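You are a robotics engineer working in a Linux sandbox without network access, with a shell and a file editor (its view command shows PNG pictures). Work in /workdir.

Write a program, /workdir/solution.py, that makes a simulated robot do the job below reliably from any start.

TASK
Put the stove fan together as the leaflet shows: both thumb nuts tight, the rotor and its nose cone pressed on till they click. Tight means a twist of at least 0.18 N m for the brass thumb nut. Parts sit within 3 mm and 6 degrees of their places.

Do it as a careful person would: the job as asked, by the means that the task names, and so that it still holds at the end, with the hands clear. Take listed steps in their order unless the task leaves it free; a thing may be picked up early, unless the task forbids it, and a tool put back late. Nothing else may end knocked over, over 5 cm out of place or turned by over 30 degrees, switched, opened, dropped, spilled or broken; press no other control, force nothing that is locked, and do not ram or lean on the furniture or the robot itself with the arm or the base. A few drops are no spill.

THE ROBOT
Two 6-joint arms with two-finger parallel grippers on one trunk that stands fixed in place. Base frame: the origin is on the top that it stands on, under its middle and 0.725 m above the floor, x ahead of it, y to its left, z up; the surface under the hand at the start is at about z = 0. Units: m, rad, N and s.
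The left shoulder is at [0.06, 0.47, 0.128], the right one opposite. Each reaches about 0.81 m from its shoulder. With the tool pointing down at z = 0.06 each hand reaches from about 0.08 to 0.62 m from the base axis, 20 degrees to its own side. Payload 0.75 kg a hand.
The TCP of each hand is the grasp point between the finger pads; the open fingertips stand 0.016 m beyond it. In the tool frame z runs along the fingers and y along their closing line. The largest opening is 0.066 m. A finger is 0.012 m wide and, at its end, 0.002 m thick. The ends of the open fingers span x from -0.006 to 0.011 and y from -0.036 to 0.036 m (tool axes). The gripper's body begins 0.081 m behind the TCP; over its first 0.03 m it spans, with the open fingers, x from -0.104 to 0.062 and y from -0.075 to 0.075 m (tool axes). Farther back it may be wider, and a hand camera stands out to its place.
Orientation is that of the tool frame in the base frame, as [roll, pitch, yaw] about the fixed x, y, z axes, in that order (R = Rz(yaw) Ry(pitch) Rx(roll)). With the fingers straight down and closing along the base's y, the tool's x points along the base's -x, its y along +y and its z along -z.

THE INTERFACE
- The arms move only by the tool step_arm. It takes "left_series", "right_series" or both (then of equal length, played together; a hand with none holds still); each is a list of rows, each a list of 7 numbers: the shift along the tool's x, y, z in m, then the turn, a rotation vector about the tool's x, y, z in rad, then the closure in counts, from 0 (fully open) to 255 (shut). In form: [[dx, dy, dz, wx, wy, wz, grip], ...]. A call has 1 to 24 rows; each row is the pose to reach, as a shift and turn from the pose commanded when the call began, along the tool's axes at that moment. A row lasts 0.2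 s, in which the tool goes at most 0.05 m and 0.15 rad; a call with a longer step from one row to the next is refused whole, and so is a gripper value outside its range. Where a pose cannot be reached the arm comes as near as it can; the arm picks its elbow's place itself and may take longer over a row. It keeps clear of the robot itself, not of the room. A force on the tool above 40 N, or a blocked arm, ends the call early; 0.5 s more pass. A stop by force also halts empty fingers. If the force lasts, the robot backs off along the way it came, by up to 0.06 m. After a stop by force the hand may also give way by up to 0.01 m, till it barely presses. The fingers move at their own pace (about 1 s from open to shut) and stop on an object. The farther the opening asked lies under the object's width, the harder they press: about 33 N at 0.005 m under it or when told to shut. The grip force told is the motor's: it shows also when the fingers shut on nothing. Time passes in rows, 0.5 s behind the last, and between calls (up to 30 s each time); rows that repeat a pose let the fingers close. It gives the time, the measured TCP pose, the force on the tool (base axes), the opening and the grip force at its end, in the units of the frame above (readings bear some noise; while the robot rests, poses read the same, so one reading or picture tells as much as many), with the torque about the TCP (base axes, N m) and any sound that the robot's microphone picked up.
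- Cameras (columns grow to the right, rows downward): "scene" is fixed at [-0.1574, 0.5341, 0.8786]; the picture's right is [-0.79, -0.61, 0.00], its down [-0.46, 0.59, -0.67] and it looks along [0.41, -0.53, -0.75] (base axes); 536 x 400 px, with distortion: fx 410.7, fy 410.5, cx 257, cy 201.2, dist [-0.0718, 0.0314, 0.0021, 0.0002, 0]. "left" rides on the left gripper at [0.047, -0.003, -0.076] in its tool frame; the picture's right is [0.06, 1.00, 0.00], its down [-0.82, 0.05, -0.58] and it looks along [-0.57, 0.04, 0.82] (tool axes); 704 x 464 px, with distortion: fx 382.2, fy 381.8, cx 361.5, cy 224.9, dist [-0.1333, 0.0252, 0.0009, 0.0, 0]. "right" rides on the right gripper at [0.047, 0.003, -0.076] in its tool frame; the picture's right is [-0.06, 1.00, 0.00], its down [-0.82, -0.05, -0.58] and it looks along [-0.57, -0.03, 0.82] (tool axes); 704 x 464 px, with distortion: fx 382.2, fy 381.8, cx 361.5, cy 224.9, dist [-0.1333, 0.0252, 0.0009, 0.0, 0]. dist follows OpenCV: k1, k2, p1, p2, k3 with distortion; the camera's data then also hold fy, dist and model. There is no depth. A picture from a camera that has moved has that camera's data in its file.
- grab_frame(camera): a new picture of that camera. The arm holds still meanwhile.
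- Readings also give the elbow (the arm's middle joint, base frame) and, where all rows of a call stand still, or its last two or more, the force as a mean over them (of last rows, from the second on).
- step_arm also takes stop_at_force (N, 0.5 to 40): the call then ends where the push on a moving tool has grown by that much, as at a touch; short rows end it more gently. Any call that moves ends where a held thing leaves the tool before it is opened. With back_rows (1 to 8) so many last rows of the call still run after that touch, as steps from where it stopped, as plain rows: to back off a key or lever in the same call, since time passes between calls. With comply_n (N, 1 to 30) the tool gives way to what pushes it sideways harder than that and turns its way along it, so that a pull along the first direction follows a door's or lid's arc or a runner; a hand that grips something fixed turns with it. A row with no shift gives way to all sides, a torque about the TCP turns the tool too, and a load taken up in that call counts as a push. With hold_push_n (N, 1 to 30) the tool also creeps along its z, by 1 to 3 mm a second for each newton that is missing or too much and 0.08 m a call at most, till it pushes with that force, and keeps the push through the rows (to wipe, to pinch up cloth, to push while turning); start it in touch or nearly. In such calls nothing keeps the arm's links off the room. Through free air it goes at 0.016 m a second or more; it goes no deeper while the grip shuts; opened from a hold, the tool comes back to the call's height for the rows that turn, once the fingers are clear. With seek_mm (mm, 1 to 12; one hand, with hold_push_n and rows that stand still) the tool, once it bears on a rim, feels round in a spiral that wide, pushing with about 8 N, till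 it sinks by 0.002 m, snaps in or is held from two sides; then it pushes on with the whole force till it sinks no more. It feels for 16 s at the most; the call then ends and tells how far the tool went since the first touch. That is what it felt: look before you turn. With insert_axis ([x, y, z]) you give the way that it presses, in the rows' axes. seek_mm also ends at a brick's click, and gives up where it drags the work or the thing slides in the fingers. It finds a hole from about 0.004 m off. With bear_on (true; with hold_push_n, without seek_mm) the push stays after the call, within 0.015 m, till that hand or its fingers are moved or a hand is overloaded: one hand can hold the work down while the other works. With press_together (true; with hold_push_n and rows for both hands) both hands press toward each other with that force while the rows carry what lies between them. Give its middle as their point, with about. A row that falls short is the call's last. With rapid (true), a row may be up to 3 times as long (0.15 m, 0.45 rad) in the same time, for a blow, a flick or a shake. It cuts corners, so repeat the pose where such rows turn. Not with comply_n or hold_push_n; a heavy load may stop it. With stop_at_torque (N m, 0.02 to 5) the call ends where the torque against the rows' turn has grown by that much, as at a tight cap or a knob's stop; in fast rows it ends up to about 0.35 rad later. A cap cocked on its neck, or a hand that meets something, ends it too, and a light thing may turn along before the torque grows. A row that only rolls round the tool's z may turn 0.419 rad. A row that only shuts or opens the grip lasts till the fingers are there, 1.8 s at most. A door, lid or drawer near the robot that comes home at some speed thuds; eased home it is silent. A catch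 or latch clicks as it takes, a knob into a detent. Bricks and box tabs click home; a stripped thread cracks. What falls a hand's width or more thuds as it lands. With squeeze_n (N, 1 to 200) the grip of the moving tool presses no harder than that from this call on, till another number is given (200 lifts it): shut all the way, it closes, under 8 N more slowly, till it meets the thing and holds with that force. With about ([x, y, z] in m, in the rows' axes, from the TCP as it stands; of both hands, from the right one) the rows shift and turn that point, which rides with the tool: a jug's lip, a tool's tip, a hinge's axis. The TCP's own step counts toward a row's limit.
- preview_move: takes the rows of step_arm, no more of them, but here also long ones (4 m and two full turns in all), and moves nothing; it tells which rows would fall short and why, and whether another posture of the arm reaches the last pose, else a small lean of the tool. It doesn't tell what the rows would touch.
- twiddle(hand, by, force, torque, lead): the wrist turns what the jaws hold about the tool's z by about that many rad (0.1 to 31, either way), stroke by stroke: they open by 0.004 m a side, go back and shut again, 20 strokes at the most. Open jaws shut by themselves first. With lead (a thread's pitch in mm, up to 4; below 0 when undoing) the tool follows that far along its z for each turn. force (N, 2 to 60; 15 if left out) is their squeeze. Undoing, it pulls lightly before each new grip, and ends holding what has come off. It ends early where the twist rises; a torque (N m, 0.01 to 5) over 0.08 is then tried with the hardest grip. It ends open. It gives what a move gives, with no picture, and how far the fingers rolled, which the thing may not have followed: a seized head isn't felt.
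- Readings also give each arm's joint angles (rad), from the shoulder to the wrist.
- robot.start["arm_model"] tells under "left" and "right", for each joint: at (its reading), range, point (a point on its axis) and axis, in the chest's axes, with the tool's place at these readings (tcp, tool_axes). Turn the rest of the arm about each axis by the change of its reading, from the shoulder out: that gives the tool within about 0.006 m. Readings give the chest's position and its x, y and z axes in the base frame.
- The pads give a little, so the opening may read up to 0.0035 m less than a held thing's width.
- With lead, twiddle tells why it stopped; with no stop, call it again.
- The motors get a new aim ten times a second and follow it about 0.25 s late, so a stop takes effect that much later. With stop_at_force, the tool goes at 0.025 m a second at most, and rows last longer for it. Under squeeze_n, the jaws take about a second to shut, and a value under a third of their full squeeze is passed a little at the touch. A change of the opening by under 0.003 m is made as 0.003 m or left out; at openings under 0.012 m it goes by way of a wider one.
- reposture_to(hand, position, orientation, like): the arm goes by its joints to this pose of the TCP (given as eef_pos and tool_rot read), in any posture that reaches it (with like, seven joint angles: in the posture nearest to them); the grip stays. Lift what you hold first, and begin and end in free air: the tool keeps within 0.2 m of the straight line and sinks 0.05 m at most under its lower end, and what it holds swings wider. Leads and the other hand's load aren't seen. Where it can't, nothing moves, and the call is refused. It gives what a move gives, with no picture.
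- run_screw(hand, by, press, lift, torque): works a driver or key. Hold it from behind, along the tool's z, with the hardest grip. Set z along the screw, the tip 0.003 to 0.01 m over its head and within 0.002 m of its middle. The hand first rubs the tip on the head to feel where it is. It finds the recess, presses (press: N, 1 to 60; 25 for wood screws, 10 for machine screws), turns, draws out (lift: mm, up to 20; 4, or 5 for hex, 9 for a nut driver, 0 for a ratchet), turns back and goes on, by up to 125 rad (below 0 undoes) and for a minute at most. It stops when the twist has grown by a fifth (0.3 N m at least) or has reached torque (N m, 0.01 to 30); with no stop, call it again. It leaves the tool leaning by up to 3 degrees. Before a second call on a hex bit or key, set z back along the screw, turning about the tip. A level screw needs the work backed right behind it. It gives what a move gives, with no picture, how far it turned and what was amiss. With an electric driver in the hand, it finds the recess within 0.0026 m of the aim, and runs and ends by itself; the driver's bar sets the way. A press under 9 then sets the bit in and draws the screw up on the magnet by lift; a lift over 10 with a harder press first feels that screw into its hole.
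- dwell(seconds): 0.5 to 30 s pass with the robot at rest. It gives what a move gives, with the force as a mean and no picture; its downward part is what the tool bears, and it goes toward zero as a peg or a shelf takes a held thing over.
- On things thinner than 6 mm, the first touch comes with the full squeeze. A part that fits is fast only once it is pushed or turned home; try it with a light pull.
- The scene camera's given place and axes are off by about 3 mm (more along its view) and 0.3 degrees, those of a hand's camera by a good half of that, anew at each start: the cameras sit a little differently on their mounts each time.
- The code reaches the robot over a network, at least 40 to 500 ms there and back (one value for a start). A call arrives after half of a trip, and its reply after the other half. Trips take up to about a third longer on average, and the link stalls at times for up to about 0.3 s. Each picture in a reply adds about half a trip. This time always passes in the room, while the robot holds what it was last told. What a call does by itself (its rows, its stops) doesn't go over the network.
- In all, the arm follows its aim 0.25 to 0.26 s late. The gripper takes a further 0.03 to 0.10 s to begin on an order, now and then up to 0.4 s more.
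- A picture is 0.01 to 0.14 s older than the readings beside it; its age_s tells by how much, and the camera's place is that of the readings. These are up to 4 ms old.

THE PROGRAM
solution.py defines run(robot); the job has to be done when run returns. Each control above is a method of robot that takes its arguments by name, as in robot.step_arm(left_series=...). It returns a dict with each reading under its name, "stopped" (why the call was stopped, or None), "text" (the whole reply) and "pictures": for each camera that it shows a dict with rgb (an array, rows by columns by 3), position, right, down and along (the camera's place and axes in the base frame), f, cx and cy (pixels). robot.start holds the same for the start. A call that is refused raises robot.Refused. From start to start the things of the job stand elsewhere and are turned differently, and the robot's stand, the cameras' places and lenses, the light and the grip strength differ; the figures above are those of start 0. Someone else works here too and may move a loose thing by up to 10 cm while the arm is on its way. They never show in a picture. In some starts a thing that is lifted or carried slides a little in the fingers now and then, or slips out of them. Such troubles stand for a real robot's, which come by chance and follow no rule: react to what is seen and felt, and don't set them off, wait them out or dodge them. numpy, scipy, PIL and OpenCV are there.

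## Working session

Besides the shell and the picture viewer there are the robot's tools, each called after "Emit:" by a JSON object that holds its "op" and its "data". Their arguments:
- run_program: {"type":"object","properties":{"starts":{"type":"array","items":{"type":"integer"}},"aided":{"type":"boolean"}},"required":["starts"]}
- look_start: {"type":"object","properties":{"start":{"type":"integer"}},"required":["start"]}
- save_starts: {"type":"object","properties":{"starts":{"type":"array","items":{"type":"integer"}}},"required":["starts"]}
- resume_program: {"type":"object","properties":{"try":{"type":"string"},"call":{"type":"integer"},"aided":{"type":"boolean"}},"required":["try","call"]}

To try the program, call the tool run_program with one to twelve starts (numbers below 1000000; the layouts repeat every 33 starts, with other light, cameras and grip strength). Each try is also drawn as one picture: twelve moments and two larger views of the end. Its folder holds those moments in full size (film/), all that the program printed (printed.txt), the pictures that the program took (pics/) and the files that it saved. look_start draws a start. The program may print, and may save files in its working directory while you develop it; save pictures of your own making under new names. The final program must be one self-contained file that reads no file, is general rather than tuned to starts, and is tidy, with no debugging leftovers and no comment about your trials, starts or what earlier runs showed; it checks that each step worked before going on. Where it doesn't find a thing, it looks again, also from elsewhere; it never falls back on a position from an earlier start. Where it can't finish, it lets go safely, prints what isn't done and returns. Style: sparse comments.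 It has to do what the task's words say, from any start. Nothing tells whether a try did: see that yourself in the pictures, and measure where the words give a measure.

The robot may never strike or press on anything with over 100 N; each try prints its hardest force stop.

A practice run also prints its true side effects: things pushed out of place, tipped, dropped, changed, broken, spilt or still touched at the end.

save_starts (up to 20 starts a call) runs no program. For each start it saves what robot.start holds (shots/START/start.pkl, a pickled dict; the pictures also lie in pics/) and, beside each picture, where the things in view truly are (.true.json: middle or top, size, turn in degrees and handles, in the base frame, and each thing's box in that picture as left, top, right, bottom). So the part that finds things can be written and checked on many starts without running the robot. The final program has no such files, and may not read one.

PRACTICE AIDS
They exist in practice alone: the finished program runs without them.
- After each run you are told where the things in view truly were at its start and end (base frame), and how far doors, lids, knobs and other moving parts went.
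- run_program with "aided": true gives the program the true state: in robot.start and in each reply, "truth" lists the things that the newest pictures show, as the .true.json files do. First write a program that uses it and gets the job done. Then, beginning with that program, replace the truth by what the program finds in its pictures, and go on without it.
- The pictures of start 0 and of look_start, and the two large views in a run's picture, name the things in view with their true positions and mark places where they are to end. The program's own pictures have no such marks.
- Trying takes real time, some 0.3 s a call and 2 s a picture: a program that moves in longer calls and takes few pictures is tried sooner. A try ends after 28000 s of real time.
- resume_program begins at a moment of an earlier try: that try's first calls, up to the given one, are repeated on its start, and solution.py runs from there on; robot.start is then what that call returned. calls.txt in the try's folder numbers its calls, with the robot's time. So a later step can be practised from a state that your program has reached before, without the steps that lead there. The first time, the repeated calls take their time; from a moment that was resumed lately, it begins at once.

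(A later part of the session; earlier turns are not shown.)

```bash
cd /workdir; cat src/c_view.py src/d_arm.py
```

```text
# ---------------------------------------------------------------- pictures

class View:
    """One picture. All poses given to it are in the camera's frame."""

    def __init__(self, picture):
        self.rgb = picture['rgb']
        self.f = np.array([picture['f'], picture.get('fy', picture['f'])])
        self.c = np.array([picture['cx'], picture['cy']])
        self.k = np.array(picture.get('dist', np.zeros(5)), float)
        self.image = cv2.GaussianBlur(self.rgb.astype(np.float32) / 255, (0, 0), 0.6)
        self.free = np.ones(self.rgb.shape[:2], bool)
        self.maps = self.cues = None

    def mask_fingers(self, tool, width):
        covered = np.zeros(self.free.shape, np.uint8)
        h, w = covered.shape
        for side in (-1, 1):
            corners = apply(tool, (FINGER + [0, width / 2, 0]) * [1, side, 1])
            line = self.project(np.vstack([np.linspace(a, b, 6) for a, b in zip(corners, corners[1:])]))
            edge = w / 2 + np.sign(line[-1, 0] - line[0, 0]) * 3 * w
            line = np.vstack([line, [[edge, line[-1, 1]], [edge, 3 * h], [line[0, 0], 3 * h]]])
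            cv2.fillPoly(covered, [np.rint(line).astype(np.int32)], 1)
        self.free = cv2.dilate(covered, cv2.getStructuringElement(cv2.MORPH_ELLIPSE, (13, 13))) == 0

    def project(self, P):
        n = P[..., :2] / np.maximum(P[..., 2:], 1e-3)
        n = n * np.minimum(1, 2.0 / (norm(n)[..., None] + 1e-9))
        x, y, k = n[..., 0], n[..., 1], self.k
        r = x * x + y * y
        g = 1 + r * (k[0] + r * (k[1] + r * k[4]))
        return np.stack([x * g + 2 * k[2] * x * y + k[3] * (r + 2 * x * x),
                         y * g + k[2] * (r + 2 * y * y) + 2 * k[3] * x * y], -1) * self.f + self.c

    def rays(self, uv):
        uv = np.array(uv, float).reshape(-1, 2)
        P = np.c_[(uv - self.c) / self.f, np.ones(len(uv))]
        for _ in range(12):
            P[:, :2] += (uv - self.project(P)) / self.f
        return unit(P)

    def sees(self, uv):
        h, w = self.free.shape
        u, v = np.rint(uv[..., 0]).astype(int), np.rint(uv[..., 1]).astype(int)
        return (u > 1) & (u < w - 2) & (v > 1) & (v < h - 2) & self.free[np.clip(v, 0, h - 1), np.clip(u, 0, w - 1)]

    def outline(self, shape, T, blockers=()):
        """The model's edge points in sight: points, pixels, normals, weights, and the share not hidden."""
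        k = shape.visible(inv(T)[:3, 3])
        P = apply(T, shape.P[k])
        uv = self.project(P)
        along = self.project(P + 1e-4 * shape.D[k] @ T[:3, :3].T) - uv
        weight = shape.weight[k] * np.minimum(norm(along) * P[:, 2] / 1e-4 / self.f[0], 1)
        ok = self.sees(uv) & (P[:, 2] > 0.02)
        for other, To in blockers:
            if ok.any():
                back = inv(To)
                ok[ok] = ~other.hides(apply(back, P[ok]), back[:3, 3])
        along = unit(along[ok])
        return shape.P[k[ok]], uv[ok], np.c_[-along[:, 1], along[:, 0]], weight[ok], weight[ok].sum() / (weight.sum() + 1e-9)

    def edges(self, uv, normals, reach):
        """Offset and strength of the likeliest picture edge along each normal."""
        d = np.arange(-reach - 1.5, reach + 1.6, 0.5)
        line = uv[:, None] + d[:, None] * normals[:, None]
        profile = 0
        for side in (-1.3, 0, 1.3):
            g = (line + side * normals[:, None, ::-1] * [1, -1]).astype(np.float32)
            profile = profile + cv2.remap(self.image, g[..., 0], g[..., 1], cv2.INTER_LINEAR,
                                          borderMode=cv2.BORDER_REPLICATE) / 3
        slope = np.sqrt(((profile[:, 2:] - profile[:, :-2]) ** 2).mean(2))
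        a, b, c, d = slope[:, :-2], slope[:, 1:-1], slope[:, 2:], d[2:-2]
        e = b / (profile[:, 2:-2].mean(2) + 0.15)
        strength = ((b >= a) & (b > c) & self.sees(line[:, 2:-2])) * e * e / (e * e + 0.025 ** 2) * (1 + np.minimum(e, 0.3))
        best = np.arange(len(uv)), (strength * np.exp(-0.5 * (d / (0.7 * reach)) ** 2)).argmax(1)
        a, b, c = a[best], b[best], c[best]
        return d[best[1]] + 0.25 * np.clip((a - c) / np.minimum(a - 2 * b + c, -1e-9), -1, 1), np.minimum(strength[best], 1)

    def fit(self, shape, T, prior, spread, reaches, blockers=()):
        """Refines T under the given prior. Returns the pose, the edges' information and a score from 0 to 1."""
        stiffness = np.linalg.inv(spread)
        for reach in reaches:
            P, uv, normals, weight, _ = self.outline(shape, T, blockers)
            if weight.sum() < 6:
                return T, np.zeros((6, 6)), 0.0
            d, strength = self.edges(uv, normals, reach)
            seen = apply(T, P)
            J = np.stack([((self.project(seen + 1e-6 * e) - uv) * normals).sum(1) / 1e-6 for e in T[:3, :3].T], 1)
            J = np.c_[J, np.cross(P, J)]
            off, x = untwist(inv(prior) @ T), np.zeros(6)
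            for _ in range(4):
                w = weight * strength / (1 + ((d - J @ x) / max(0.25 * reach, 0.7)) ** 2) ** 2
                info = J.T @ (J * w[:, None])
                x = np.linalg.solve(info + stiffness, J.T @ (w * d) - stiffness @ off)
            T = T @ twist(x)
        return T, info, (weight * strength * np.exp(-0.5 * (d - J @ x) ** 2)).sum() / weight.sum()

    def edge_maps(self):
        """Blurred edge strength for twelve edge directions, padded all round."""
        if self.maps is None:
            image = cv2.GaussianBlur(np.log(self.image + 0.15), (0, 0), 0.7)
            gx, gy = cv2.Sobel(image, -1, 1, 0) / 8, cv2.Sobel(image, -1, 0, 1) / 8
            a, b = (gx * gx - gy * gy).mean(2), 2 * (gx * gy).mean(2)
            e, angle = np.hypot(a, b), 0.5 * np.arctan2(b, a)
            e = e / (e + 0.02 ** 2) * self.free
            maps = np.stack([cv2.GaussianBlur(cv2.dilate(np.float32(e * np.cos(angle - k * PI / 12) ** 16), None), (0, 0), 1.2)
                             for k in range(12)])
            self.maps = np.pad(maps - 0.7 * maps.mean(0), ((0, 0), (FAR, FAR), (FAR, FAR)))
        return self.maps

    def slide(self, shape, T, reach, blockers=(), count=120):
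        """Slides the model's outline over the picture. Returns the best score and the pose there."""
        _, uv, normals, weight, share = self.outline(shape, T, blockers)
        if weight.sum() < 6:
            return 0.0, T
        pick = np.searchsorted(np.cumsum(weight), (np.arange(count) + 0.5) / count * weight.sum())
        direction = np.rint(np.arctan2(normals[pick, 1], normals[pick, 0]) * 12 / PI).astype(int) % 12
        reach, maps = min(int(reach), FAR), self.edge_maps()
        size = 2 * reach + 1
        votes = np.zeros((size, size), np.float32)
        for (x, y), k in zip(np.rint(uv[pick]).astype(int) + FAR - reach, direction):
            votes += maps[k, y:y + size, x:x + size]
        y, x = np.unravel_index(votes.argmax(), votes.shape)
        middle = uv[pick].mean(0)
        a, b = self.rays([middle, middle + [x - reach, y - reach]])
        return votes.max() / count, pose(rot(np.cross(a, b))) @ T

    def cue(self, colour):
        """How much each pixel looks like a part of this colour, with the table's grey taken as neutral."""
        if not self.cues:
            log = np.log(self.image + 0.04)
            light = log.mean(2)
            table = np.median(log[self.free & (light >= np.percentile(light[self.free], 55))], axis=0)
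            r, g, b = np.moveaxis(log - table, 2, 0)
            fine = abs(cv2.GaussianBlur(light, (0, 0), 1) - cv2.GaussianBlur(light, (0, 0), 3))
            levels = {'dark': (-0.6 - (r + g + b) / 3) / 0.4, 'red': (r - g - 0.45) / 0.3, 'grey': (fine - 0.012) / 0.04,
                      'yellow': np.minimum((r - b - 0.25) / 0.3, (0.5 - r + g) / 0.15)}
            self.cues = {name: np.uint8(255 * np.clip(level, 0, 1)) for name, level in levels.items()}
        return self.cues[colour]

    def uncovered(self, others):
        """The pixels that neither the fingers nor these shapes cover."""
        covered = np.zeros(self.free.shape, np.uint8)
        for shape, T in others:
            for skin in shape.skins:
                P = apply(T, skin)
                if (P[:, 2] > 0.02).any():
                    cv2.fillConvexPoly(covered, cv2.convexHull(np.rint(self.project(P[P[:, 2] > 0.02])).astype(np.int32)), 1)
        return self.free & (cv2.dilate(covered, np.ones((9, 9))) == 0)


# ---------------------------------------------------------------- arms

CHAIN = ((2, (0, 0, 0)), (1, (0, 0, 0)), (1, (0.0595, 0, 0.3)), (2, (0, 0, 0.3)), (1, (0, 0, 0)), (2, (0, 0, 0.1997)))
LOWEST = np.array([-2.9, -1.7, 0.4, -2.9, -1.75, -2.93])
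HIGHEST = np.array([2.9, 1.15, 3.0, 2.9, 2.12, 2.93])
SOFT = np.array([0, 3.0, 1.7, 3.0, 3.3, 0]) * 1e-3  # rad per N m of gravity
DROOP = np.array([0, 2.0, 0.5, 0, 0, 0]) * 1e-3
STICK = np.array([2, 7, 7, 3, 4, 2]) * 1e-3  # half the friction band
STICK_LOAD = np.array([0, 1.7, 0, 0, 0, 0]) * 1e-3
GAINS = np.array([135, 220, 340, 42, 115, 10.4])  # N m per rad
SHOULDER, WRIST = np.eye(6)[[1, 5]]
OPEN = 0.066
PADS = np.array([0, 0, 0.01])
ARM_ERRORS = np.r_[15, 15, 20, 40, 40, 50,  # joint offsets
                   6, 6, 5, 6, 6, 1,  # base
                   1.3, 1.3, 1.5, 3, 3, 3,  # camera
                   0.1, 1.5, 2, 3, 5, 0.1,  # sag under gravity
                   [0.5] * 6] * 1e-3  # encoder rounding


def links(q):
    """The frame behind each joint, from the shoulder."""
    T, frames = np.eye(4), []
    for j, (axis, offset) in enumerate(CHAIN):
        T = T @ pose(about(axis, q[..., j]), offset)
        frames.append(T)
    return frames


def screws(frames):
    axes = np.array([T[:3, axis] for T, (axis, _) in zip(frames, CHAIN)])
    return np.c_[np.cross([T[:3, 3] for T in frames], axes), axes].T


def gravity(q, load=0.0):
    """Each joint's torque from the weight that it carries."""
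    frames = links(q)
    S, torque = screws(frames), np.zeros(6)
    for link, at, mass in ((1, (0.03, 0, 0.15), 0.8), (2, (0, 0, 0.15), 0.7), (4, (0, 0, 0.1), 0.2),
                           (5, (-0.01, 0, -0.1), 0.7), (5, (0, 0, 0.01), load)):
        weight = -9.81 * mass * UP
        torque[:link + 1] += (np.r_[weight, np.cross(apply(frames[link], np.array(at)), weight)] @ S)[:link + 1]
    return torque


def postures(T):
    """The joint angles, elbow up, that put the tool at T (from the shoulder)."""
    upper, bend = np.hypot(0.3, 0.0595), np.arctan2(0.0595, 0.3)
    wrist = T[:3, 3] - 0.1997 * T[:3, 2]
    c = (wrist @ wrist - upper ** 2 - 0.09) / (0.6 * upper)
    if abs(c) >= 1:
        return []
    e, swing = np.arccos(c), np.arctan2(wrist[1], wrist[0])
    lean = np.arctan2(norm(wrist[:2]), wrist[2]) - np.arctan2(0.3 * np.sin(e), upper + 0.3 * c)
    M = (about(2, swing) @ about(1, lean + e)).T @ T[:3, :3]
    a, b, c = np.arctan2(M[1, 2], M[0, 2]), tilt(M), np.arctan2(M[2, 1], -M[2, 0])
    return [np.array([swing, lean - bend, e + bend, *hand]) for hand in ((a, b, c), (wrap(a + PI), -b, wrap(c + PI)))]


def hand_spheres(width):
    """Spheres (x, y, z, radius) that cover the gripper, in the tool frame."""
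    balls = [(x, y, -103, 22) for x in (-15, 15) for y in (-54, -18, 18, 54)]
    balls += [(x, y, z, 22) for x in (-82, -50, 41) for y in (-10, 10) for z in (-103, -135)]
    balls += [(0, 0, z, 42) for z in (-135, -170, -205)]
    for side in (-1, 1):
        for z, half, thick in ((13, 4, 2.5), (6, 5, 3), (-2, 6, 4), (-12, 8, 5.5), (-24, 10, 7.5), (-40, 13, 10), (-62, 18, 14)):
            balls += [(2 + s * half, side * (width / MM / 2 + thick), z, thick) for s in (-1, 0, 1)]
    return np.array(balls) * MM


class Arm:
    """One arm. Joint angles have the right arm's signs; poses are true poses as far as they are known."""

    trim, clicked = np.zeros(6), False

    def __init__(self, robot, name, belief):
        start = robot.start
        self.robot, self.name = robot, name
        self.side = 1 if name == 'left' else -1
        self.signs = np.array([-self.side, 1, 1, -self.side, 1, -self.side])
        self.shoulder = shift(*np.add(start['arm_model'][name]['point'][1], start['chest position']))
        self.error = np.zeros(len(ARM_ERRORS))
        self.error[19:21] = 1e-3
        self.rows = belief.add(self, ARM_ERRORS)
        self.grip, self.load, self.held_width = 0, 0.0, 0.0
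        self.held = self.hold = self.origin = self.command = self.mount = None
        self.read(start)

    def correct(self, change):
        self.error = self.error + change

    def read(self, reply):
        self.reply = reply
        self.width = reply[self.name + '_width']
        q = np.delete(reply[self.name + '_joint angles'], 2) * self.signs
        frames = [self.shoulder @ T for T in links(q)]
        S, at = screws(frames), frames[5][:3, 3]
        J = S[:3] + np.cross(S[3:].T, at).T
        self.q = q + J.T @ np.linalg.solve(J @ J.T + 0.05 * np.eye(3), reply[self.name + '_eef_pos'] - at)
        return reply

    def base(self):
        return self.shoulder @ twist(self.error[6:12])

    def bias(self, q):
        return self.error[:6] + self.error[18:24] * gravity(q, self.load) + self.error[24:]

    def tool(self, q=None):
        q = self.q if q is None else q
        return self.base() @ links(q + self.bias(q))[5]

    def lens(self):
        return self.mount @ twist(self.error[12:18])

    def eye(self):
        return self.tool() @ self.lens()

    def eye_jacobian(self):
        """How the camera moves in the base frame with each of the arm's errors."""
        S = screws([self.base() @ T for T in links(self.q + self.bias(self.q))])
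        return np.hstack([S, adjoint(self.base()), adjoint(self.eye()), S * gravity(self.q, self.load), S])

    def reach(self, T, near=None):
        """Joint angles for the tool pose T, or None."""
        found = [q - self.bias(q) for q in postures(inv(self.base()) @ T)]
        found = [q for q in found if (q > LOWEST).all() and (q < HIGHEST).all()]
        if near is None:
            return min((q for q in found if abs(q[3]) < 1.9), key=lambda q: abs(q[3]), default=None)
        return min((q for q in found if abs(q - near).max() < 1.5), key=lambda q: norm(q - near), default=None)

    def joints(self, T):
        q = self.reach(T, self.q)
        if q is None:
            raise Failed(f'the {self.name} arm cannot reach its goal')
        return q

    def spheres(self, q, width=None):
        """Centres (for one posture or many) and radii of spheres that cover the arm and what it holds."""
        frames = links(q + self.error[:6])
        hand = hand_spheres(self.width if width is None else width)
        if self.held:
            hand = np.vstack([hand, np.pad(apply(self.hold, self.held.shape.P[::7]), ((0, 0), (0, 1)))])
        forearm = np.linspace(0, 0.3, 7)[:, None] * UP
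        centres = np.concatenate([apply(frames[2], forearm), apply(frames[5], hand[:, :3])], -2)
        return apply(self.base(), centres), np.r_[np.full(7, 0.04), hand[:, 3]]

    def aim(self, q, way):
        """The command at which the joints come to rest at q after moving this way (0: held still)."""
        torque = gravity(q, self.load)
        return q - DROOP - SOFT * torque + way * (STICK + STICK_LOAD * abs(torque))

    def jump(self, q):
        """Goes by the joints, through free air."""
        command = self.aim(q, np.sign(q - self.q) * (abs(q - self.q) > 0.01))
        T = self.shoulder @ links(command)[5]
        try:
            reply = self.robot.reposture_to(hand=self.name, position=T[:3, 3].tolist(),
                                            orientation=Rotation.from_matrix(T[:3, :3]).as_euler('xyz').tolist(),
                                            like=np.insert(command * self.signs, 2, 0).tolist())
        except self.robot.Refused:
            if self.command is None:
                self.command = self.q
            return self.send([command])
        self.finish(reply, command)

    def finish(self, reply, command, may_stop=False):
        self.read(reply)
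        self.command = None if reply['stopped'] else command
        DBG('lag', self)
        self.clicked |= any(sound in line for line in reply['text'].splitlines() if 'heard' in line for sound in ('snap', 'click'))
        if self.held and self.width < self.held_width - 0.005:
            thing, self.held, self.load = self.held, None, 0.0
            thing.T = self.tool() @ self.hold
            raise Lost(thing, 'slipped out of the fingers')
        if reply['stopped'] and not may_stop:
            raise Failed(f"the {self.name} arm was stopped: {reply['stopped']}")

    def series(self, commands):
        back = inv(links(self.command)[5])
        return {self.name + '_series': [[*untwist(back @ links(c)[5]).tolist(), self.grip] for c in commands]}

    def send(self, commands):
        """Plays joint commands, one a row, with rows added where a step is long."""
        if self.command is None:
            self.jump(self.q)
        path = []
        for before, after in zip([self.command] + commands, commands):
            step = untwist(inv(links(before)[5]) @ links(after)[5])
            n = int(max(norm(step[:3]) / 0.035, norm(step[3:]) / 0.12, abs(after - before).max() / 0.2)) + 1
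            path += list(np.linspace(before, after, n + 1)[1:])
        for k in range(0, len(path), 24):
            self.finish(self.robot.step_arm(**self.series(path[k:k + 24])), path[k:k + 24][-1])

    def follow(self, path, relax=True):
        """Moves through joint angles, leaning each command against its joint's friction."""
        path = np.array([self.q] + list(path))
        moving = np.ptp(path, axis=0) > 0.003
        ways = np.sign(np.diff(path, axis=0)) * moving
        commands = [self.aim(self.q, 0.7 * ways[0])] + [self.aim(q, way) for q, way in zip(path[1:], ways)]
        self.send(commands + [commands[-1]] + [self.aim(path[-1], 0.5 * ways[-1])] * relax)

    def glide(self, q):
        """Goes by the joints, gently."""
        self.follow(np.linspace(self.q, q, 2 + int(abs((q - self.q) / [1, 1, 1, 2, 2, 3]).max() / 0.04))[1:])

    def line(self, goal, step=0.008, start=None):
        """Moves the tool along a straight line."""
        start = self.tool() if start is None else start
        span = untwist(inv(start) @ goal)
        n = int(max(norm(span[:3]), 0.1 * norm(span[3:])) / step) + 1
        self.follow([self.joints(between(start, goal, (k + 1) / n)) for k in range(n)])

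    def roll(self, angle, step=0.4, **options):
        """Turns the wrist alone. Returns whether it was stopped."""
        n = int(abs(angle) / step) + 1
        rows = [[0, 0, 0, 0, 0, angle * min(k + 1, n) / n, self.grip] for k in range(n + 1)]
        self.finish(self.robot.step_arm(**{self.name + '_series': rows}, **options), self.command + angle * WRIST, bool(options))
        return bool(self.reply['stopped'])

    def pressing(self, force, torque=(0, 0, 0), q=None):
        """The command with which the tool bears on something with this force and torque."""
        q = self.q if q is None else q
        give = np.r_[force, torque] @ self.point_jacobian(q, PADS) / GAINS
        return self.aim(q, np.clip(give / STICK, -0.5, 0.5)) + give

    def relax(self):
        self.send([self.aim(self.q, 0)] * 2)

    def point_jacobian(self, q, point):
        """How a point of the tool moves and the tool turns with each joint."""
        frames = [self.base() @ T for T in links(q + self.bias(q))]
        S = screws(frames)
        return np.vstack([S[:3] + np.cross(S[3:].T, apply(frames[5], point)).T, S[3:]])

    def hover(self, goal, point, rise):
        """The posture from which the shoulder alone lowers a point of the tool by `rise` to its goal."""
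        q = self.joints(goal)
        return q + SHOULDER * rise / self.point_jacobian(q, point)[2, 1]

    def nudge(self, target, which):
        """Backs the chosen joints off and lands them anew, always from the same side, while friction holds the others."""
        way = np.array([1, -1, -1, 1, 1, 1]) * which
        goal = np.where(which, target - self.trim, self.q)
        self.send([self.aim(goal - way * 0.016, -way)] * 2
                  + [self.aim(goal - way * back, way) for back in (0.012, 0.008, 0.004, 0, 0)] + [self.aim(goal, 0)])
        self.trim = self.trim + 0.4 * which * np.clip(self.q - target, -0.01, 0.01)

    def settle(self, goal, point, within, lean=0.02, least=0.002, level=False):
        """Brings a point of the tool in line with its goal, at least `least` short of it.

        The rest of the way is down by the shoulder alone, or along the fingers if the hand is level."""
        ideal = self.joints(goal)
        J = self.point_jacobian(ideal, point)
        if level:
            J = np.kron(np.eye(2), goal[:3, :3].T) @ J
            short, retreat = -J[2], -np.linalg.inv(J)[:, 2]
        else:
            short, retreat = J[2], SHOULDER / J[2, 1]
            J = J - np.outer(J[:, 1], J[2]) / J[2, 1]
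        for _ in range(20):
            off = self.q - ideal
            miss = J @ off
            DBG('settle', miss, off, short @ off)
            if norm(miss[:2]) < within and norm(miss[3:5]) < lean and abs(miss[5]) < 15 * within + level and short @ off > least:
                return
            change = -np.linalg.solve(J[[0, 1, 5], 3:], miss[[0, 1, 5]])
            target = self.q + np.r_[0, 0, 0, change]
            which = abs(target - self.q) > np.array([1, 1, 1, 2.5, 2.5, 10]) * within
            if short @ off < least:
                target, which = ideal + (least + 0.004) * retreat, retreat != 0
            elif not which.any() or norm((miss + J[:, 3:] @ change)[3:5]) > lean:
                target, which = ideal, abs(off) > np.array([0.002, 0.005 if level else 9, 0.005, 0.003, 0.003, 0.01])
            self.nudge(target, which)

    def lower(self, height, point, push, free=0.0):
        """Lowers a point of the tool by the shoulder alone. Past the free way it pushes with about `push` N. Returns what is left."""
        lever = -self.point_jacobian(self.q, point)[2, 1]
        give = 0.005 + push * lever / GAINS[1]
        command = self.aim(self.q, SHOULDER)
        for _ in range(30):
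            left = apply(self.tool(), point)[2] - height
            excess = command[1] - self.aim(self.q, SHOULDER)[1]
            DBG('lower', left, excess)
            if left < 0.001 or excess > give:
                break
            step, free = max(min(left / lever, give + 0.003 - excess + free / lever), 0.002), 0
            before, command = command, self.aim(self.q, 0)
            command[1] = before[1] + step
            self.send(list(np.linspace(before, command, 2 + int(step / 0.005))[1:]) + [command])
        return left

    def descend(self, goal, rise, within, push):
        """Brings the open fingers down to their goal. Returns how far they stayed above it."""
        for _ in range(3):
            self.line(self.tool(self.hover(goal, PADS, rise)))
            self.settle(goal, PADS, within, 0.025)
            left = self.lower(apply(goal, PADS)[2], PADS, push, rise)
            if left > -0.0018:
                break
        return left

    def set_fingers(self, width):
        self.grip = int(round(255 * np.clip(1 - width / OPEN, 0, 1)))
        still = self.aim(self.q, 0) if self.command is None else self.command
        self.send([still] * 3)

    def photograph(self, belief):
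        picture = self.robot.grab_frame(camera=self.name)['pictures'][self.name]
        axes = Rotation.from_matrix(np.c_[picture['right'], picture['down'], picture['along']]).as_matrix()
        camera = inv(self.shoulder) @ pose(axes, picture['position'])
        if self.mount is None:
            self.mount = inv(links(self.q)[5]) @ camera
        for _ in range(2):
            frames = links(self.q)
            S = adjoint(inv(frames[5])) @ screws(frames)
            miss = untwist(inv(frames[5]) @ camera @ inv(self.mount))
            self.q = self.q + np.linalg.solve(S.T @ S + 1e-3 * np.eye(6), S.T @ miss)
        view = View(picture)
        view.arm, view.q = self, self.q
        view.mask_fingers(inv(self.lens()), self.width)
        self.recall(view, belief)
        return view

    def recall(self, view, belief):
        """Takes the arm as standing where it took this picture."""
        self.q = view.q
        self.error = np.r_[self.error[:24], np.zeros(6)]
        belief.reset(self.rows[24:], ARM_ERRORS[24:])


# ---------------------------------------------------------------- what is known

class Belief:
    """The joint covariance of the arms' errors and the things' poses."""

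    def __init__(self):
        self.P, self.members = np.zeros((0, 0)), []

    def add(self, member, sigma):
        rows = len(self.P) + np.arange(len(sigma))
        self.P = np.pad(self.P, (0, len(sigma)))
        self.members.append(member)
        self.reset(rows, sigma)
        return rows

    def reset(self, rows, sigma):
        self.P[rows, :] = self.P[:, rows] = 0
        self.loosen(rows, sigma)

    def loosen(self, rows, sigma):
        self.P[rows, rows] += np.square(sigma)

    def save(self):
        return self.P.copy(), [(member, {k: v for k, v in vars(member).items() if k in ('T', 'error')}) for member in self.members]

    def restore(self, saved):
        self.P, self.members = saved[0].copy(), [member for member, _ in saved[1]]
        for member, state in saved[1]:
            vars(member).update(state)

    def tie(self, thing, parent, sigma):
        """The thing's place now follows from its parent's, within sigma."""
        A = adjoint(inv(thing.T) @ parent.T)
        self.P[thing.rows] = A @ self.P[parent.rows]
        self.P[:, thing.rows] = self.P[:, parent.rows] @ A.T
        self.loosen(thing.rows, sigma)

    def shake(self, things, sigma):
        """These things may have moved together, by a twist of the first."""
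        G = np.zeros((len(self.P), 6))
        for thing in things:
            G[thing.rows] = adjoint(inv(thing.T) @ things[0].T) * sigma
        self.P += G @ G.T

    def expect(self, arm, thing):
        """The thing's pose before the camera, its Jacobian and its covariance."""
        H = np.zeros((6, len(self.P)))
        H[:, arm.rows] = -adjoint(inv(thing.T)) @ arm.eye_jacobian()
        H[:, thing.rows] = np.eye(6)
        return inv(arm.eye()) @ thing.T, H, H @ self.P @ H.T + np.diag(thing.roughness ** 2)

    def level(self, thing):
        """The thing is known to stand flat on the table."""
        H = np.eye(len(self.P))[thing.rows]
        spread, info = H @ self.P @ H.T + 1e-10 * np.eye(6), np.diag([0, 0, 1e8, 1e6, 1e6, 0])
        flat = shift(z=-thing.T[2, 3]) @ upright(thing.T)
        self.update(H, spread, np.linalg.solve(info + np.linalg.inv(spread), info @ untwist(inv(thing.T) @ flat)), info)

    def update(self, H, spread, offset, info):
        gain = self.P @ H.T
        change = gain @ np.linalg.solve(spread, offset)
        self.P -= gain @ info @ np.linalg.inv(np.eye(6) + spread @ info) @ gain.T
        self.P = (self.P + self.P.T) / 2
        for member in self.members:
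            member.correct(change[member.rows])


class Thing:
    place = None  # where on the fan it is fitted
    run_down, twist = False, 0.0  # of a nut

    def __init__(self, kind, T, sigma, belief):
        self.kind, self.shape, self.T = kind, SHAPES[kind], T
        self.rows = belief.add(self, sigma)
        self.roughness = np.repeat([0.15, 1.5], 3) * (0.02 if kind == 'leaflet' else 0.001)
        self.present, self.mounted = True, False

    def correct(self, change):
        self.T = self.T @ twist(change)
```

```bash
cd /workdir; cat src/e_scene.py
```

```text
# ---------------------------------------------------------------- finding things

NEEDED = {'stand': 1, 'rotor': 1, 'tile': 1, 'leaflet': 1, 'sink': 1, 'motor': 1, 'strap': 1, 'nut': 2, 'spacer': 2, 'cone': 1}
# kind: colour, radius of its patch of colour, turns that look alike (0: all)
LOOKS = {'stand': ('dark', 0.05, 2), 'rotor': ('red', 0.07, 3), 'tile on rest': ('yellow', 0.04, 2), 'tile': ('grey', 0.025, 4),
         'leaflet': (None, 0.025, 1), 'sink': ('grey', 0.05, 2), 'motor': ('yellow', 0.018, 1), 'strap': ('dark', 0.03, 2),
         'nut': ('yellow', 0.013, 0), 'spacer': ('grey', 0.009, 0), 'cone': ('grey', 0.012, 0)}
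CELL = 0.003
ON_TABLE = np.array([0.03, 0.03, 1e-4, 1e-3, 1e-3, 0.15])
PLAY = np.array([0.5, 0.5, 0.1, 1, 1, 12]) * 1e-3  # of a part in its seat


class Scene:
    """The arms and the things on the table, as learnt from pictures."""

    def __init__(self, robot):
        self.belief = Belief()
        self.stand, self.last_seen = None, {}
        self.chance = np.random.default_rng(0)
        self.left, self.right = self.arms = [Arm(robot, name, self.belief) for name in ('left', 'right')]

    @property
    def things(self):
        return [t for t in self.belief.members if isinstance(t, Thing) and t.present]

    @property
    def fan(self):
        return [self.stand] + [t for t in self.things if t.mounted]

    def all(self, kind):
        return [t for t in self.things if t.kind == kind]

    def loose(self, kind):
        return [t for t in self.all(kind) if not t.mounted]

    def blockers(self, arm, shape, T, skip=()):
        """Whatever may stand between the arm's camera and a shape at T before it."""
        back = inv(arm.eye())
        others = [(t.shape, back @ t.T) for t in self.things if t not in skip] + [(FIXTURES, back)]
        if arm.held:
            others.append((arm.held.shape, inv(arm.lens()) @ arm.hold))
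        sight = apply(T, shape.middle) * np.linspace(0, 1, 30)[:, None]
        return [(s, P) for s, P in others if s.distance(apply(inv(P), sight)).min() < shape.size]

    def sight(self, view, thing, least=0.33, riders=()):
        """Fits a thing, with what rides on it, in a picture and learns from a good fit. Returns the score and the share in sight."""
        T, H, spread = self.belief.expect(view.arm, thing)
        shape, middle = thing.shape, apply(T, thing.shape.middle)
        if middle[2] < 0.03 or norm(middle) > 0.6 + shape.size:
            return 0.0, 0.0
        if riders:
            shape = Assembly(shape, [(t.shape, inv(thing.T) @ t.T) for t in riders])
            spread = spread + np.diag(4 * thing.roughness) ** 2
        blockers = self.blockers(view.arm, shape, T, [thing, *riders])
        weight, share = view.outline(shape, T, blockers)[3:]
        if share < 0.25 and weight.sum() < 60:
            return 0.0, 0.0
        scale = view.f[0] / middle[2]
        across = np.eye(3) - np.outer(unit(middle), unit(middle))
        blur = scale * np.sqrt(np.linalg.eigvalsh(across @ T[:3, :3] @ spread[:3, :3] @ T[:3, :3].T @ across)[-1])
        swing = scale * shape.size * np.sqrt(np.trace(spread[3:, 3:]))
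        start = view.slide(shape, T, 3 * blur + 2, blockers)[1] if blur > 1.2 else T
        wide = min(max(swing, 0.1 * blur, 3), 9)
        found, info, score = view.fit(shape, start, T, spread, np.geomspace(wide, 2, 3 + int(wide > 3) * 3), blockers)
        offset = untwist(inv(T) @ found)
        if offset @ np.linalg.solve(spread, offset) > 40:
            score /= 2
        elif score > least:
            self.belief.update(H, spread, offset, info)
        return score, share

    def study(self, view, *first):
        """Fits the fan as a whole, the given things, then the others nearby. Returns the given things' scores."""
        eye, scores = view.arm.eye()[:3, 3], {}
        near = [t for t in self.things if t.kind != 'leaflet' and norm(t.T[:3, 3] - eye) < 0.4]
        if self.stand in near and self.fan[1:]:
            scores[self.stand] = self.sight(view, self.stand, 0.33 if self.stand in first else 0.5, self.fan[1:])[0]
        for thing in [*first] + [t for t in near if t not in first]:
            scores.setdefault(thing, self.sight(view, thing, 0.33 if thing in first else 0.5)[0])
        DBG('study', self, view, scores)
        return [scores[thing] for thing in first]

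    def review(self, views, thing):
        """Sights the thing in stored pictures. Returns its mean score, in which few sightings count for little."""
        results = []
        for view in views:
            view.arm.recall(view, self.belief)
            results.append(self.sight(view, thing) + (min(1, 0.4 / norm(view.arm.eye()[:3, 3] - thing.T[:3, 3])) ** 2,))
        score, share, near = np.array(results).T
        return (score * share * near).sum() / ((share * near).sum() + 0.25)

    def patches(self, kind, views):
        """Places on the table, likeliest first, where the pictures agree on a patch of this kind's colour."""
        colour, radius, _ = LOOKS[kind]
        x, y = np.meshgrid(np.arange(-0.03, 0.66, CELL), np.arange(-0.6, 0.54, CELL), indexing='ij')
        grid = np.stack([x, y, np.full(x.shape, min(SHAPES[kind].middle[2], 0.04))], -1)
        total, weights = np.zeros((2,) + x.shape)
        for view in views:
            view.arm.recall(view, self.belief)
            back = inv(view.arm.eye())
            P = apply(back, grid)
            uv = view.project(P).astype(np.float32)
            bare = view.uncovered([(t.shape, back @ t.T) for t in self.things] + [(FIXTURES, back)])
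            cue, bare = (cv2.remap(a, uv[..., 0], uv[..., 1], cv2.INTER_NEAREST) for a in (view.cue(colour), np.uint8(bare)))
            weight = bare * (P[..., 2] > 0.05) * np.clip((0.65 - norm(P)) / 0.25, 0, 1)
            total, weights = total + weight * cue / 255, weights + weight
        mean = total / (weights + 0.3)
        away = norm(np.stack(np.mgrid[-40:41, -40:41], -1)) * CELL
        around = 1.0 * (abs(away - 1.3 * SHAPES[kind].radius - 0.012) < 0.009)
        clutter = cv2.filter2D(mean, -1, around / around.sum())
        response = cv2.GaussianBlur(mean, (0, 0), 0.5 * radius / CELL) - (3 if radius < 0.02 else 1) * clutter
        peaks = (response >= cv2.dilate(response, np.ones((int(2 * radius / CELL) | 1,) * 2))) & (response > 0.015)
        peaks &= (abs(x - 0.315) < 0.315) & (abs(y + 0.03) < 0.54)
        return grid[peaks][np.argsort(-response[peaks])] * [1, 1, 0]

    def best_views(self, kind, T, views):
        """The pictures that show such a thing at T, best first."""
        rated = []
        for view in views:
            view.arm.recall(view, self.belief)
            seen = inv(view.arm.eye()) @ T
            share = view.outline(SHAPES[kind], seen, self.blockers(view.arm, SHAPES[kind], seen))[4]
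            rated.append((share ** 2 / norm(seen[:3, 3]), view))
        return [view for worth, view in sorted(rated, key=lambda r: -r[0]) if worth > 0.1]

    def discover(self, kind, views, least=0.4):
        """Adds the likeliest thing of this kind that the pictures show, and returns it."""
        shape, (_, radius, alike) = SHAPES[kind], LOOKS[kind]
        if kind == 'leaflet':
            spots, turns = [(x, y, 0) for x in (0.51, 0.55, 0.59) for y in np.arange(-0.36, 0.37, 0.04)], np.radians([-93, -87])
        else:
            spots, turns = self.patches(kind, views)[:4 if alike else 7], np.arange(0, 2 * PI / alike - 0.01, PI / 18) if alike else [0.0]
        candidates = []
        for spot in spots:
            for view in self.best_views(kind, shift(*spot) @ turn(2, turns[0]), views)[:2]:
                view.arm.recall(view, self.belief)
                eye = view.arm.eye()
                back = inv(eye)
                reach = 3 + 0.8 * radius * view.f[0] / norm(spot - eye[:3, 3])
                slid = sorted((view.slide(shape, back @ shift(*spot) @ turn(2, a), reach) for a in turns), key=lambda s: -s[0])
                for score, T in slid[:3 if kind == 'motor' else 1]:
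                    ray = apply(eye @ T, shape.middle) - eye[:3, 3]
                    T = upright(eye @ T)
                    T[:3, 3] += eye[:3, 3] + ray * (shape.middle[2] - eye[2, 3]) / ray[2] - apply(T, shape.middle)
                    candidates.append((score * view.outline(shape, back @ T)[4] ** 0.5, view, T))
        before, best, tried = self.belief.save(), (least, None, None), []
        for _, view, T in sorted(candidates, key=lambda c: -c[0]):
            if len(tried) == 5 or any(norm(T[:2, 3] - U[:2, 3]) < 0.008 and abs(wrap(alike * (yaw(T) - yaw(U)))) < 0.3
                                      for U in tried):
                continue
            tried.append(T)
            thing = Thing(kind, T, ON_TABLE * [1, 1, 1, 1, 1, 1 if alike else 0.01], self.belief)
            order = sorted(views, key=lambda v: (v.arm is not view.arm, abs(views.index(v) - views.index(view))))
            score = self.review(order, thing)
            DBG('cand', kind, thing.T, score)
            if score > best[0]:
                best = score, thing, self.belief.save()
            self.belief.restore(before)
        if best[1]:
            self.belief.restore(best[2])
        return best[1]

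    def find_dial(self, stand, views):
        """Turns the stand's frame so that the bright dial is on its -y side. Returns how sure that is."""
        sums = []
        for side in (-1, 1):
            face = np.c_[ring(6, 0, n=8)[:, 0], np.full(8, side * 21.9), ring(6, 0, n=8)[:, 1] + 26] * MM
            column, ratios = face * [2, 17.6 / 21.9, 1] + 0.052 * UP, []
            for view in views:
                view.arm.recall(view, self.belief)
                T = inv(view.arm.eye()) @ stand.T
                eye = inv(T)[:3, 3]
                uv = view.project(apply(T, np.vstack([face, column])))
                hidden = any(s.hides(apply(inv(P) @ T, face), inv(P)[:3, 3]).any()
                             for s, P in self.blockers(view.arm, stand.shape, T))
                if side * unit(eye - face[0])[1] > 0.3 and view.sees(uv).all() and not hidden:
                    light = view.image[np.rint(uv[:, 1]).astype(int), np.rint(uv[:, 0]).astype(int)].mean(1) + 0.03
                    ratios.append(np.log(np.median(light[:8]) / np.median(light[8:])))
            sums.append(np.sum(np.minimum(ratios, 1) - 0.4))
        DBG('dial', np.array(sums) / 1e3)
        if sums[1] > sums[0]:
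            stand.T = stand.T @ turn(2, PI)
            self.belief.P[stand.rows[[0, 1, 3, 4]]] *= -1
            self.belief.P[:, stand.rows[[0, 1, 3, 4]]] *= -1
        return abs(sums[0] - sums[1])

    def find_stand(self, views):
        stand = self.discover('stand', views)
        if stand and self.find_dial(stand, views) < 0.4:
            stand.present = False
        elif stand:
            for rider in [t for t in self.belief.members if isinstance(t, Thing) and t.mounted]:
                rider.T, rider.present = stand.T @ inv(self.stand.T) @ rider.T, True
                self.belief.tie(rider, stand, PLAY)
            self.stand = stand
            return stand

    def find_tile(self, views):
        """Looks for the tile on its wooden rest, then on the table."""
        rests = self.all('rest')
        for rest in rests:
            rest.present = False
        found = self.discover('tile on rest', views)
        if found:
            found.kind, found.shape = 'rest', SHAPES['rest']
            tile = Thing('tile', found.T @ shift(z=0.014), np.zeros(6), self.belief)
            self.belief.tie(tile, found, ON_TABLE * [0.03, 0.03, 1, 1, 1, 0.15])
            score = self.review(views, tile)
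            DBG('tile on rest', score)
            if score > 0.4:
                return tile
            tile.present = False
        for rest in rests:
            rest.present = not found
        return self.discover('tile', views)

    def find(self, kind, views):
        """Adds a thing of this kind from the pictures, and returns it."""
        thing = self.find_stand(views) if kind == 'stand' else self.find_tile(views) if kind == 'tile' else self.discover(kind, views)
        for arm in self.arms:
            arm.read(arm.reply)
        return thing

    def missing(self):
        held = [arm.held.kind for arm in self.arms if arm.held]
        return [kind for kind, count in NEEDED.items() for _ in range(count - len(self.all(kind)) - held.count(kind))]

    def forget(self, thing):
        """Notes that a thing has to be looked for."""
        self.last_seen[thing.kind] = thing.T[:3, 3]
        for t in self.fan if thing is self.stand else [thing]:
            t.present = False
        thing.mounted = False
```

```bash
cd /workdir; cat src/f_hands.py
```

```text
# ---------------------------------------------------------------- moving and handling

# Lookouts of an arm: distance and bearing from its shoulder, pitch and roll of the hand, height.
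LOOKOUTS = [(0.32, 0.15, 0.2, 0.6, 0.28), (0.38, 0.55, 0.2, -0.5, 0.28), (0.45, 0.7, 0.05, 0.0, 0.28),
            (0.42, 0.8, 0.0, 1.6, 0.28), (0.42, 1.0, -0.15, -0.6, 0.28), (0.38, 1.3, 0.1, 0.4, 0.28),
            (0.22, 1.25, 0.0, -0.2, 0.28), (0.22, 0.65, 0.2, 0.3, 0.28), (0.26, 0.65, 0.0, 1.7, 0.28),
            (0.2, 0.0, 0.1, 0.2, 0.28)]
FINGERTIP = 0.015
# kind: height of the fingertips on it, its width there, turns of the hand (None: any), mass
GRASPS = {'stand': (0.096, 0.0358, (0, PI), 0.5), 'tile': (-0.0025, 0.04, (PI / 2, -PI / 2), 0.02),
          'sink': (0.010, 0.04, (0, PI), 0.15), 'motor': (0.016, 0.028, (PI / 2, -PI / 2), 0.05),
          'strap': (0.008, 0.0357, (PI / 2, -PI / 2), 0.02), 'spacer': (0.004, 0.015, None, 0.01),
          'nut': (0.0075, 0.0255, None, 0.03), 'rotor': (0.013, 0.024, np.arange(3) * 2 * PI / 3, 0.03),
          'cone': (0.002, 0.022, None, 0.01)}


class Hands(Scene):
    """Collision-free moves, looks, picking up and setting down."""

    def clearance(self, arm, path, width=None, ignore=(), extra=(), table=True):
        """The smallest gap round the arm at each posture."""
        centres, radii = arm.spheres(np.array(path), width)
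        gaps = centres[..., 2] - radii if table else np.ones(centres.shape[:-1])
        for shape, T in [(t.shape, t.T) for t in self.things if t not in ignore] + [(FIXTURES, np.eye(4)), *extra]:
            local = apply(inv(T), centres)
            near = norm(local - shape.middle) < shape.size + radii + 0.04
            if near.any():
                gaps[near] = np.minimum(gaps[near], shape.distance(local[near]) - np.broadcast_to(radii, near.shape)[near])
        return gaps.min(-1)

    def apart(self, arm, path):
        """The gap to the other arm at each posture."""
        other = self.left if arm is self.right else self.right
        (a, ra), (b, rb) = arm.spheres(np.array(path)), other.spheres(other.q)
        return (cdist(a.reshape(-1, 3), b) - rb).min(1).reshape(len(a), -1).__sub__(ra).min(1)

    def passable(self, arm, stops, margin=0.025):
        path = np.vstack([np.linspace(a, b, 2 + int(abs((b - a) / [1, 1, 1, 2, 2, 4]).max() / 0.025))
                          for a, b in zip(stops, stops[1:])])
        gaps = np.minimum(self.clearance(arm, path), self.apart(arm, path))
        gone = np.r_[0, np.cumsum(norm(np.diff(links(path)[5][:, :3, 3], axis=0)))]
        need = np.minimum(margin, np.minimum(gaps[0] + 0.15 * gone, gaps[-1] + 0.15 * (gone[-1] - gone)) - 0.002)
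        return (gaps >= need).all()

    def route(self, arm, goal):
        """Postures that lead to the goal through free air."""
        if self.passable(arm, [arm.q, goal]):
            return [goal]
        for attempt in range(150):
            stops = []
            for s in ([0.5], [0, 1], [0], [1], [0, 0.5, 1])[attempt % 5]:
                T = arm.tool(arm.q + s * (goal - arm.q))
                inward = unit((arm.shoulder[:3, 3] - T[:3, 3]) * [1, 1, 0])
                T[2, 3] = max(T[2, 3], min(0.12 + 0.01 * attempt, 0.32) * self.chance.uniform(0.75, 1))
                T[:3, 3] += inward * self.chance.uniform(0, min(0.004 * attempt, 0.2) * (1 if s == 0.5 else 0.5))
                stops.append(arm.reach(T, arm.q + s * (goal - arm.q)))
            if all(q is not None for q in stops) and self.passable(arm, [arm.q, *stops, goal]):
                return stops + [goal]
        raise Failed(f'no free way for the {arm.name} arm')

    def travel(self, arm, goal):
        other = self.left if arm is self.right else self.right
        if goal is None:
            raise Failed(f'the {arm.name} arm cannot reach its goal')
        if self.apart(arm, [goal])[0] < 0.05:
            self.park(other)
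        for q in self.route(arm, goal):
            if arm.held and arm.held.kind == 'stand':
                arm.glide(q)
            else:
                arm.jump(q)

    def lookout(self, arm, distance, bearing, pitch, roll, height):
        T = arm.shoulder @ turn(2, -arm.side * bearing) @ shift(distance, 0, height - arm.shoulder[2, 3])
        return arm.reach(T @ turn(1, pitch) @ turn(2, -arm.side * roll) @ pose(DOWN))

    def park(self, arm):
        home = self.lookout(arm, *LOOKOUTS[-1])
        if abs(arm.q - home).max() > 0.1:
            self.travel(arm, home)

    def take_over(self, arm):
        """Clears the other arm out of this one's way."""
        self.park(self.left if arm is self.right else self.right)

    def look(self, arm, *first):
        """Takes a picture and learns from it. Returns the given things' scores."""
        self.belief.loosen(arm.rows[:6], np.full(6, 2e-4))
        self.view = arm.photograph(self.belief)
        if arm.held:
            self.measure_hold(arm, 0.5)
        return self.study(self.view, *first)

    def confirm(self, arm, *things):
        """Makes sure by a picture that things are where they are thought to be."""
        for _ in range(2):
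            scores = self.look(arm, *things)
            if min(scores) > 0.33:
                return
            missing = things[np.argmax(np.less_equal(scores, 0.33))]
            self.belief.shake(self.fan if missing is self.stand else [missing], ON_TABLE * [0.15, 0.15, 0, 0, 0, 0.4])
        raise Lost(missing, 'is not where it was')

    def viewpoints(self, arm, target, distance):
        """Free postures that show a point from above and from the sides, easiest first."""
        bearing = np.arctan2(*(target - arm.shoulder[:3, 3])[1::-1])
        for swing, slope in ((0, 1.15), (0.9, 1.05), (-0.9, 1.05), (0, 0.8), (0.5, 0.75), (-0.5, 0.75), (1.8, 1.2), (-1.8, 1.2), (0, 0.55)):
            R = about(2, bearing + swing) @ about(1, PI / 2 + slope + 0.17 - 0.61) @ about(2, 0)
            T = pose(R)
            T[:3, 3] = target - apply(T @ arm.lens(), distance * np.array([0, -0.17, 0.985]))
            q = arm.reach(T)
            if q is not None and self.clearance(arm, [q])[0] > 0.025:
                yield q

    def holds(self, thing, leans=(0,)):
        """Poses in the hand at which the thing may be gripped."""
        tip, _, turns, _ = GRASPS[thing.kind]
        tip = max(tip, -thing.T[2, 3])
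        for lean in leans:
            for a in (np.arange(12) * PI / 6 if turns is None or (lean and thing.kind == 'rotor') else turns):
                grip = shift(z=tip + 0.005 + 0.006 * abs(lean)) @ turn(2, a) @ pose(DOWN) @ turn(1, lean)
                yield inv(grip @ shift(0 if thing.kind == 'nut' else -0.0015, 0, 0.005 - FINGERTIP))

    def above(self, arm, T, rise):
        """A posture over the tool pose T, drawn in toward the shoulder if need be."""
        inward = unit((arm.shoulder[:3, 3] - T[:3, 3]) * [1, 1, 0])
        near = arm.reach(T)
        for pull in (0, 0.15, 0.3, 0.45) if near is not None else ():
            q = arm.reach(shift(*rise * (UP + pull * inward)) @ T, near)
            if q is not None and q[2] > 0.6:
                return q

    def access(self, arm, thing, T, hold, extra=()):
        """How awkward it is to grip the thing at T this way (None: impossible), and the opening for it."""
        tool = T @ inv(hold)
        low, high = arm.reach(tool), self.above(arm, tool, 0.07)
        if high is None or low[2] < 0.55 or max(abs(low[5]), abs(high[5])) > 2.85:
            return None, 0
        own = [t for t in self.things if t is thing or (t.kind == 'rest' and thing.kind == 'tile')]
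        for spare in (0.03, 0.016):
            opening = min(GRASPS[thing.kind][1] + spare, OPEN)
            gap = self.clearance(arm, np.linspace(low, high, 5), opening, own, extra, table=False).min()
            if gap > 0.008:
                return 0.1 * abs(low[5]) + 0.5 / low[2] + 0.02 / min(gap, 0.04) + 4 * (PI - tilt(tool)), opening
        return None, 0

    def options(self, thing, T=None, arms=None, leans=(0,), extra=()):
        """The ways to pick a thing up: awkwardness, arm, pose in the hand."""
        found = [(self.access(arm, thing, thing.T if T is None else T, hold, extra)[0], arm, hold)
                 for arm in arms or self.arms for hold in self.holds(thing, leans)]
        return sorted((o for o in found if o[0] is not None), key=lambda o: o[0])

    def pick(self, arm, thing, hold):
        _, width, turns, mass = GRASPS[thing.kind]
        opening = self.access(arm, thing, thing.T, hold)[1]
        self.take_over(arm)
        arm.set_fingers(OPEN)
        self.belief.loosen(thing.rows, ON_TABLE * [0.03, 0.03, 0, 0, 0, 0.1 * (turns is not None)])
        self.travel(arm, self.above(arm, thing.T @ inv(hold), 0.07))
        self.confirm(arm, thing)
        arm.line(arm.tool(self.above(arm, thing.T @ inv(hold), 0.045)))
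        self.confirm(arm, thing)
        arm.set_fingers(opening or OPEN)
        if arm.descend(thing.T @ inv(hold), 0.007, 0.0012, 7) > 0.0025:
            raise Lost(thing, 'cannot be reached by the fingers')
        start = inv(arm.tool()) @ thing.T
        arm.set_fingers(0)
        DBG('grip', thing.kind, arm.width, untwist(inv(hold) @ start))
        if abs(arm.width - width + 0.001) > 0.004:
            raise Lost(thing, 'is not between the fingers')
        arm.held, arm.hold, thing.present = thing, shift(start[0, 3] - hold[0, 3], 0, start[2, 3] - hold[2, 3]) @ hold, False
        arm.held_width, arm.origin = arm.width, thing.T
        self.check_hold(arm, 0.3)
        arm.load = mass
        arm.line(shift(z=0.02) @ arm.tool(), 0.004)

    def hoist(self, arm, rise=0.055):
        q = self.above(arm, arm.tool(), rise)
        if q is not None:
            arm.line(arm.tool(q))

    def check_hold(self, arm, doubt=1.0):
        self.view = arm.photograph(self.belief)
        self.measure_hold(arm, doubt)

    def measure_hold(self, arm, doubt):
        """Finds in the latest picture how the thing sits in the fingers."""
        view, shape = self.view, arm.held.shape
        A = adjoint(inv(arm.hold) @ shift(z=0.01))
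        sigma = np.array([2 * doubt + 0.3, 0.7, 2 * doubt + 0.3, 8, 80 * doubt, 8]) * 1e-3
        spread = A @ np.diag(sigma ** 2) @ A.T
        T = inv(arm.lens()) @ arm.hold
        tries = [view.fit(shape, start, T, spread, (8, 6, 4, 3, 2, 2)) for start in (T, view.slide(shape, T, 4 + 20 * doubt)[1])]
        found, _, score = max(tries, key=lambda t: t[2])
        DBG('hold', self, view, arm, found, score)
        P, uv, normals, weight, _ = view.outline(shape, T)
        moved = np.sqrt(weight @ ((view.project(apply(found, P)) - uv) * normals).sum(1) ** 2 / (weight.sum() + 1e-9))
        if score > 0.25 and (moved > 1 or doubt < 0.5):
            arm.hold = arm.lens() @ found

    def release(self, arm, spare, rise):
        """Lets go and lifts the hand straight off."""
        thing = arm.held
        thing.T, thing.present = arm.tool() @ arm.hold, True
        arm.held, arm.load = None, 0.0
        arm.relax()
        arm.set_fingers(min(GRASPS[thing.kind][1] + spare, OPEN))
        arm.line(shift(z=0.025) @ arm.tool(), 0.004)
        self.hoist(arm, rise - 0.025)
        arm.set_fingers(OPEN)

    def set_down(self, arm, T):
        """Stands the held thing down at T."""
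        thing = arm.held
        low = self.above(arm, T @ inv(arm.hold), 0.02)
        if low is not None and abs(low - arm.q).max() < 2 and self.passable(arm, [arm.q, low], 0.011):
            arm.glide(low)
        else:
            self.hoist(arm)
            self.travel(arm, self.above(arm, T @ inv(arm.hold), 0.075))
        self.check_hold(arm)
        arm.line(shift(z=0.008) @ T @ inv(arm.hold))
        arm.lower(T[2, 3] - 0.004, arm.hold[:3, 3], 5)
        self.release(arm, 0.025, 0.07)
        thing.T = upright(thing.T)
        thing.T[2, 3] = T[2, 3]
        self.belief.reset(thing.rows, ON_TABLE * [0.1, 0.1, 1, 1, 1, 0.3 if GRASPS[thing.kind][2] is not None else 0.01])
        self.confirm(arm, thing)

    def withdraw(self, arm):
        """Draws the hand straight back from whatever it is at."""
        if not arm.held:
            arm.set_fingers(min(arm.width + 0.012, OPEN))
        for _ in range(4):
            if self.clearance(arm, [arm.q])[0] < 0.02:
                arm.line(arm.tool() @ shift(z=-0.025), 0.004)
        if not arm.held:
            arm.set_fingers(OPEN)

    def search(self, kind):
        """Looks over the table for a thing, beginning where it was last seen."""
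        def distance(option):
            arm, q = option
            eye = arm.tool(q) @ arm.lens()
            return norm(apply(eye, UP * eye[2, 3] / -eye[2, 2])[:2] - self.last_seen.get(kind, (0.3, 0))[:2])

        spots = [(arm, self.lookout(arm, *spot + self.chance.uniform(-1, 1, 5) * [0.03, 0.12, 0.08, 0.4, 0.02]))
                 for arm in self.arms if not arm.held for spot in LOOKOUTS]
        views = []
        for k, (arm, q) in enumerate(sorted((s for s in spots if s[1] is not None), key=distance)[::1], 1):
            if self.clearance(arm, [q])[0] > 0.02:
                self.travel(arm, q)
                views.append(arm.photograph(self.belief))
            if k % 5 == 0 and self.find(kind, views):
                return
        DBG('survey', views)
        if not self.find(kind, views):
            raise Failed(f'the {kind} is nowhere to be seen')

    def free_spots(self, thing, arm, hold):
        """Poses on the table, nearest first, at which this hand could set the thing down."""
        others = [(t.shape, t.T) for t in self.things if t is not thing] + [(FIXTURES, np.eye(4))]
        spots = np.array([(x, y) for x in np.arange(0.1, 0.47, 0.03) for y in np.arange(-0.42, 0.43, 0.03)])
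        for spot in spots[np.argsort(norm(spots - thing.T[:2, 3]))]:
            swing = np.subtract(*[np.arctan2(*(p - arm.shoulder[:2, 3])[::-1]) for p in (spot, thing.T[:2, 3])])
            T = pose(about(2, swing + yaw(thing.T)), (*spot, 0))
            outline = apply(T, thing.shape.P[::5])
            if min(s.distance(apply(inv(P), outline)).min() for s, P in others) > 0.035 and self.access(arm, thing, T, hold)[0]:
                yield T

    def shift_aside(self, thing, suits):
        """Sets a thing down at the nearest free place that suits."""
        for _, arm, hold in (self.options(thing) or self.options(thing, leans=(0.25, -0.25, 0.45, -0.45)))[:6]:
            for T in self.free_spots(thing, arm, hold):
                if suits(T):
                    self.pick(arm, thing, hold)
                    return self.set_down(arm, T)
        raise Failed(f'no way to move the {thing.kind}')

    def put_back(self, arm):
        self.check_hold(arm)
        T = arm.origin if arm.origin[2, 3] < 0.02 else next(self.free_spots(arm.held, arm, arm.hold), None)
        if T is None:
            raise Failed(f'no place to set the {arm.held.kind} down')
        self.set_down(arm, T)
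```

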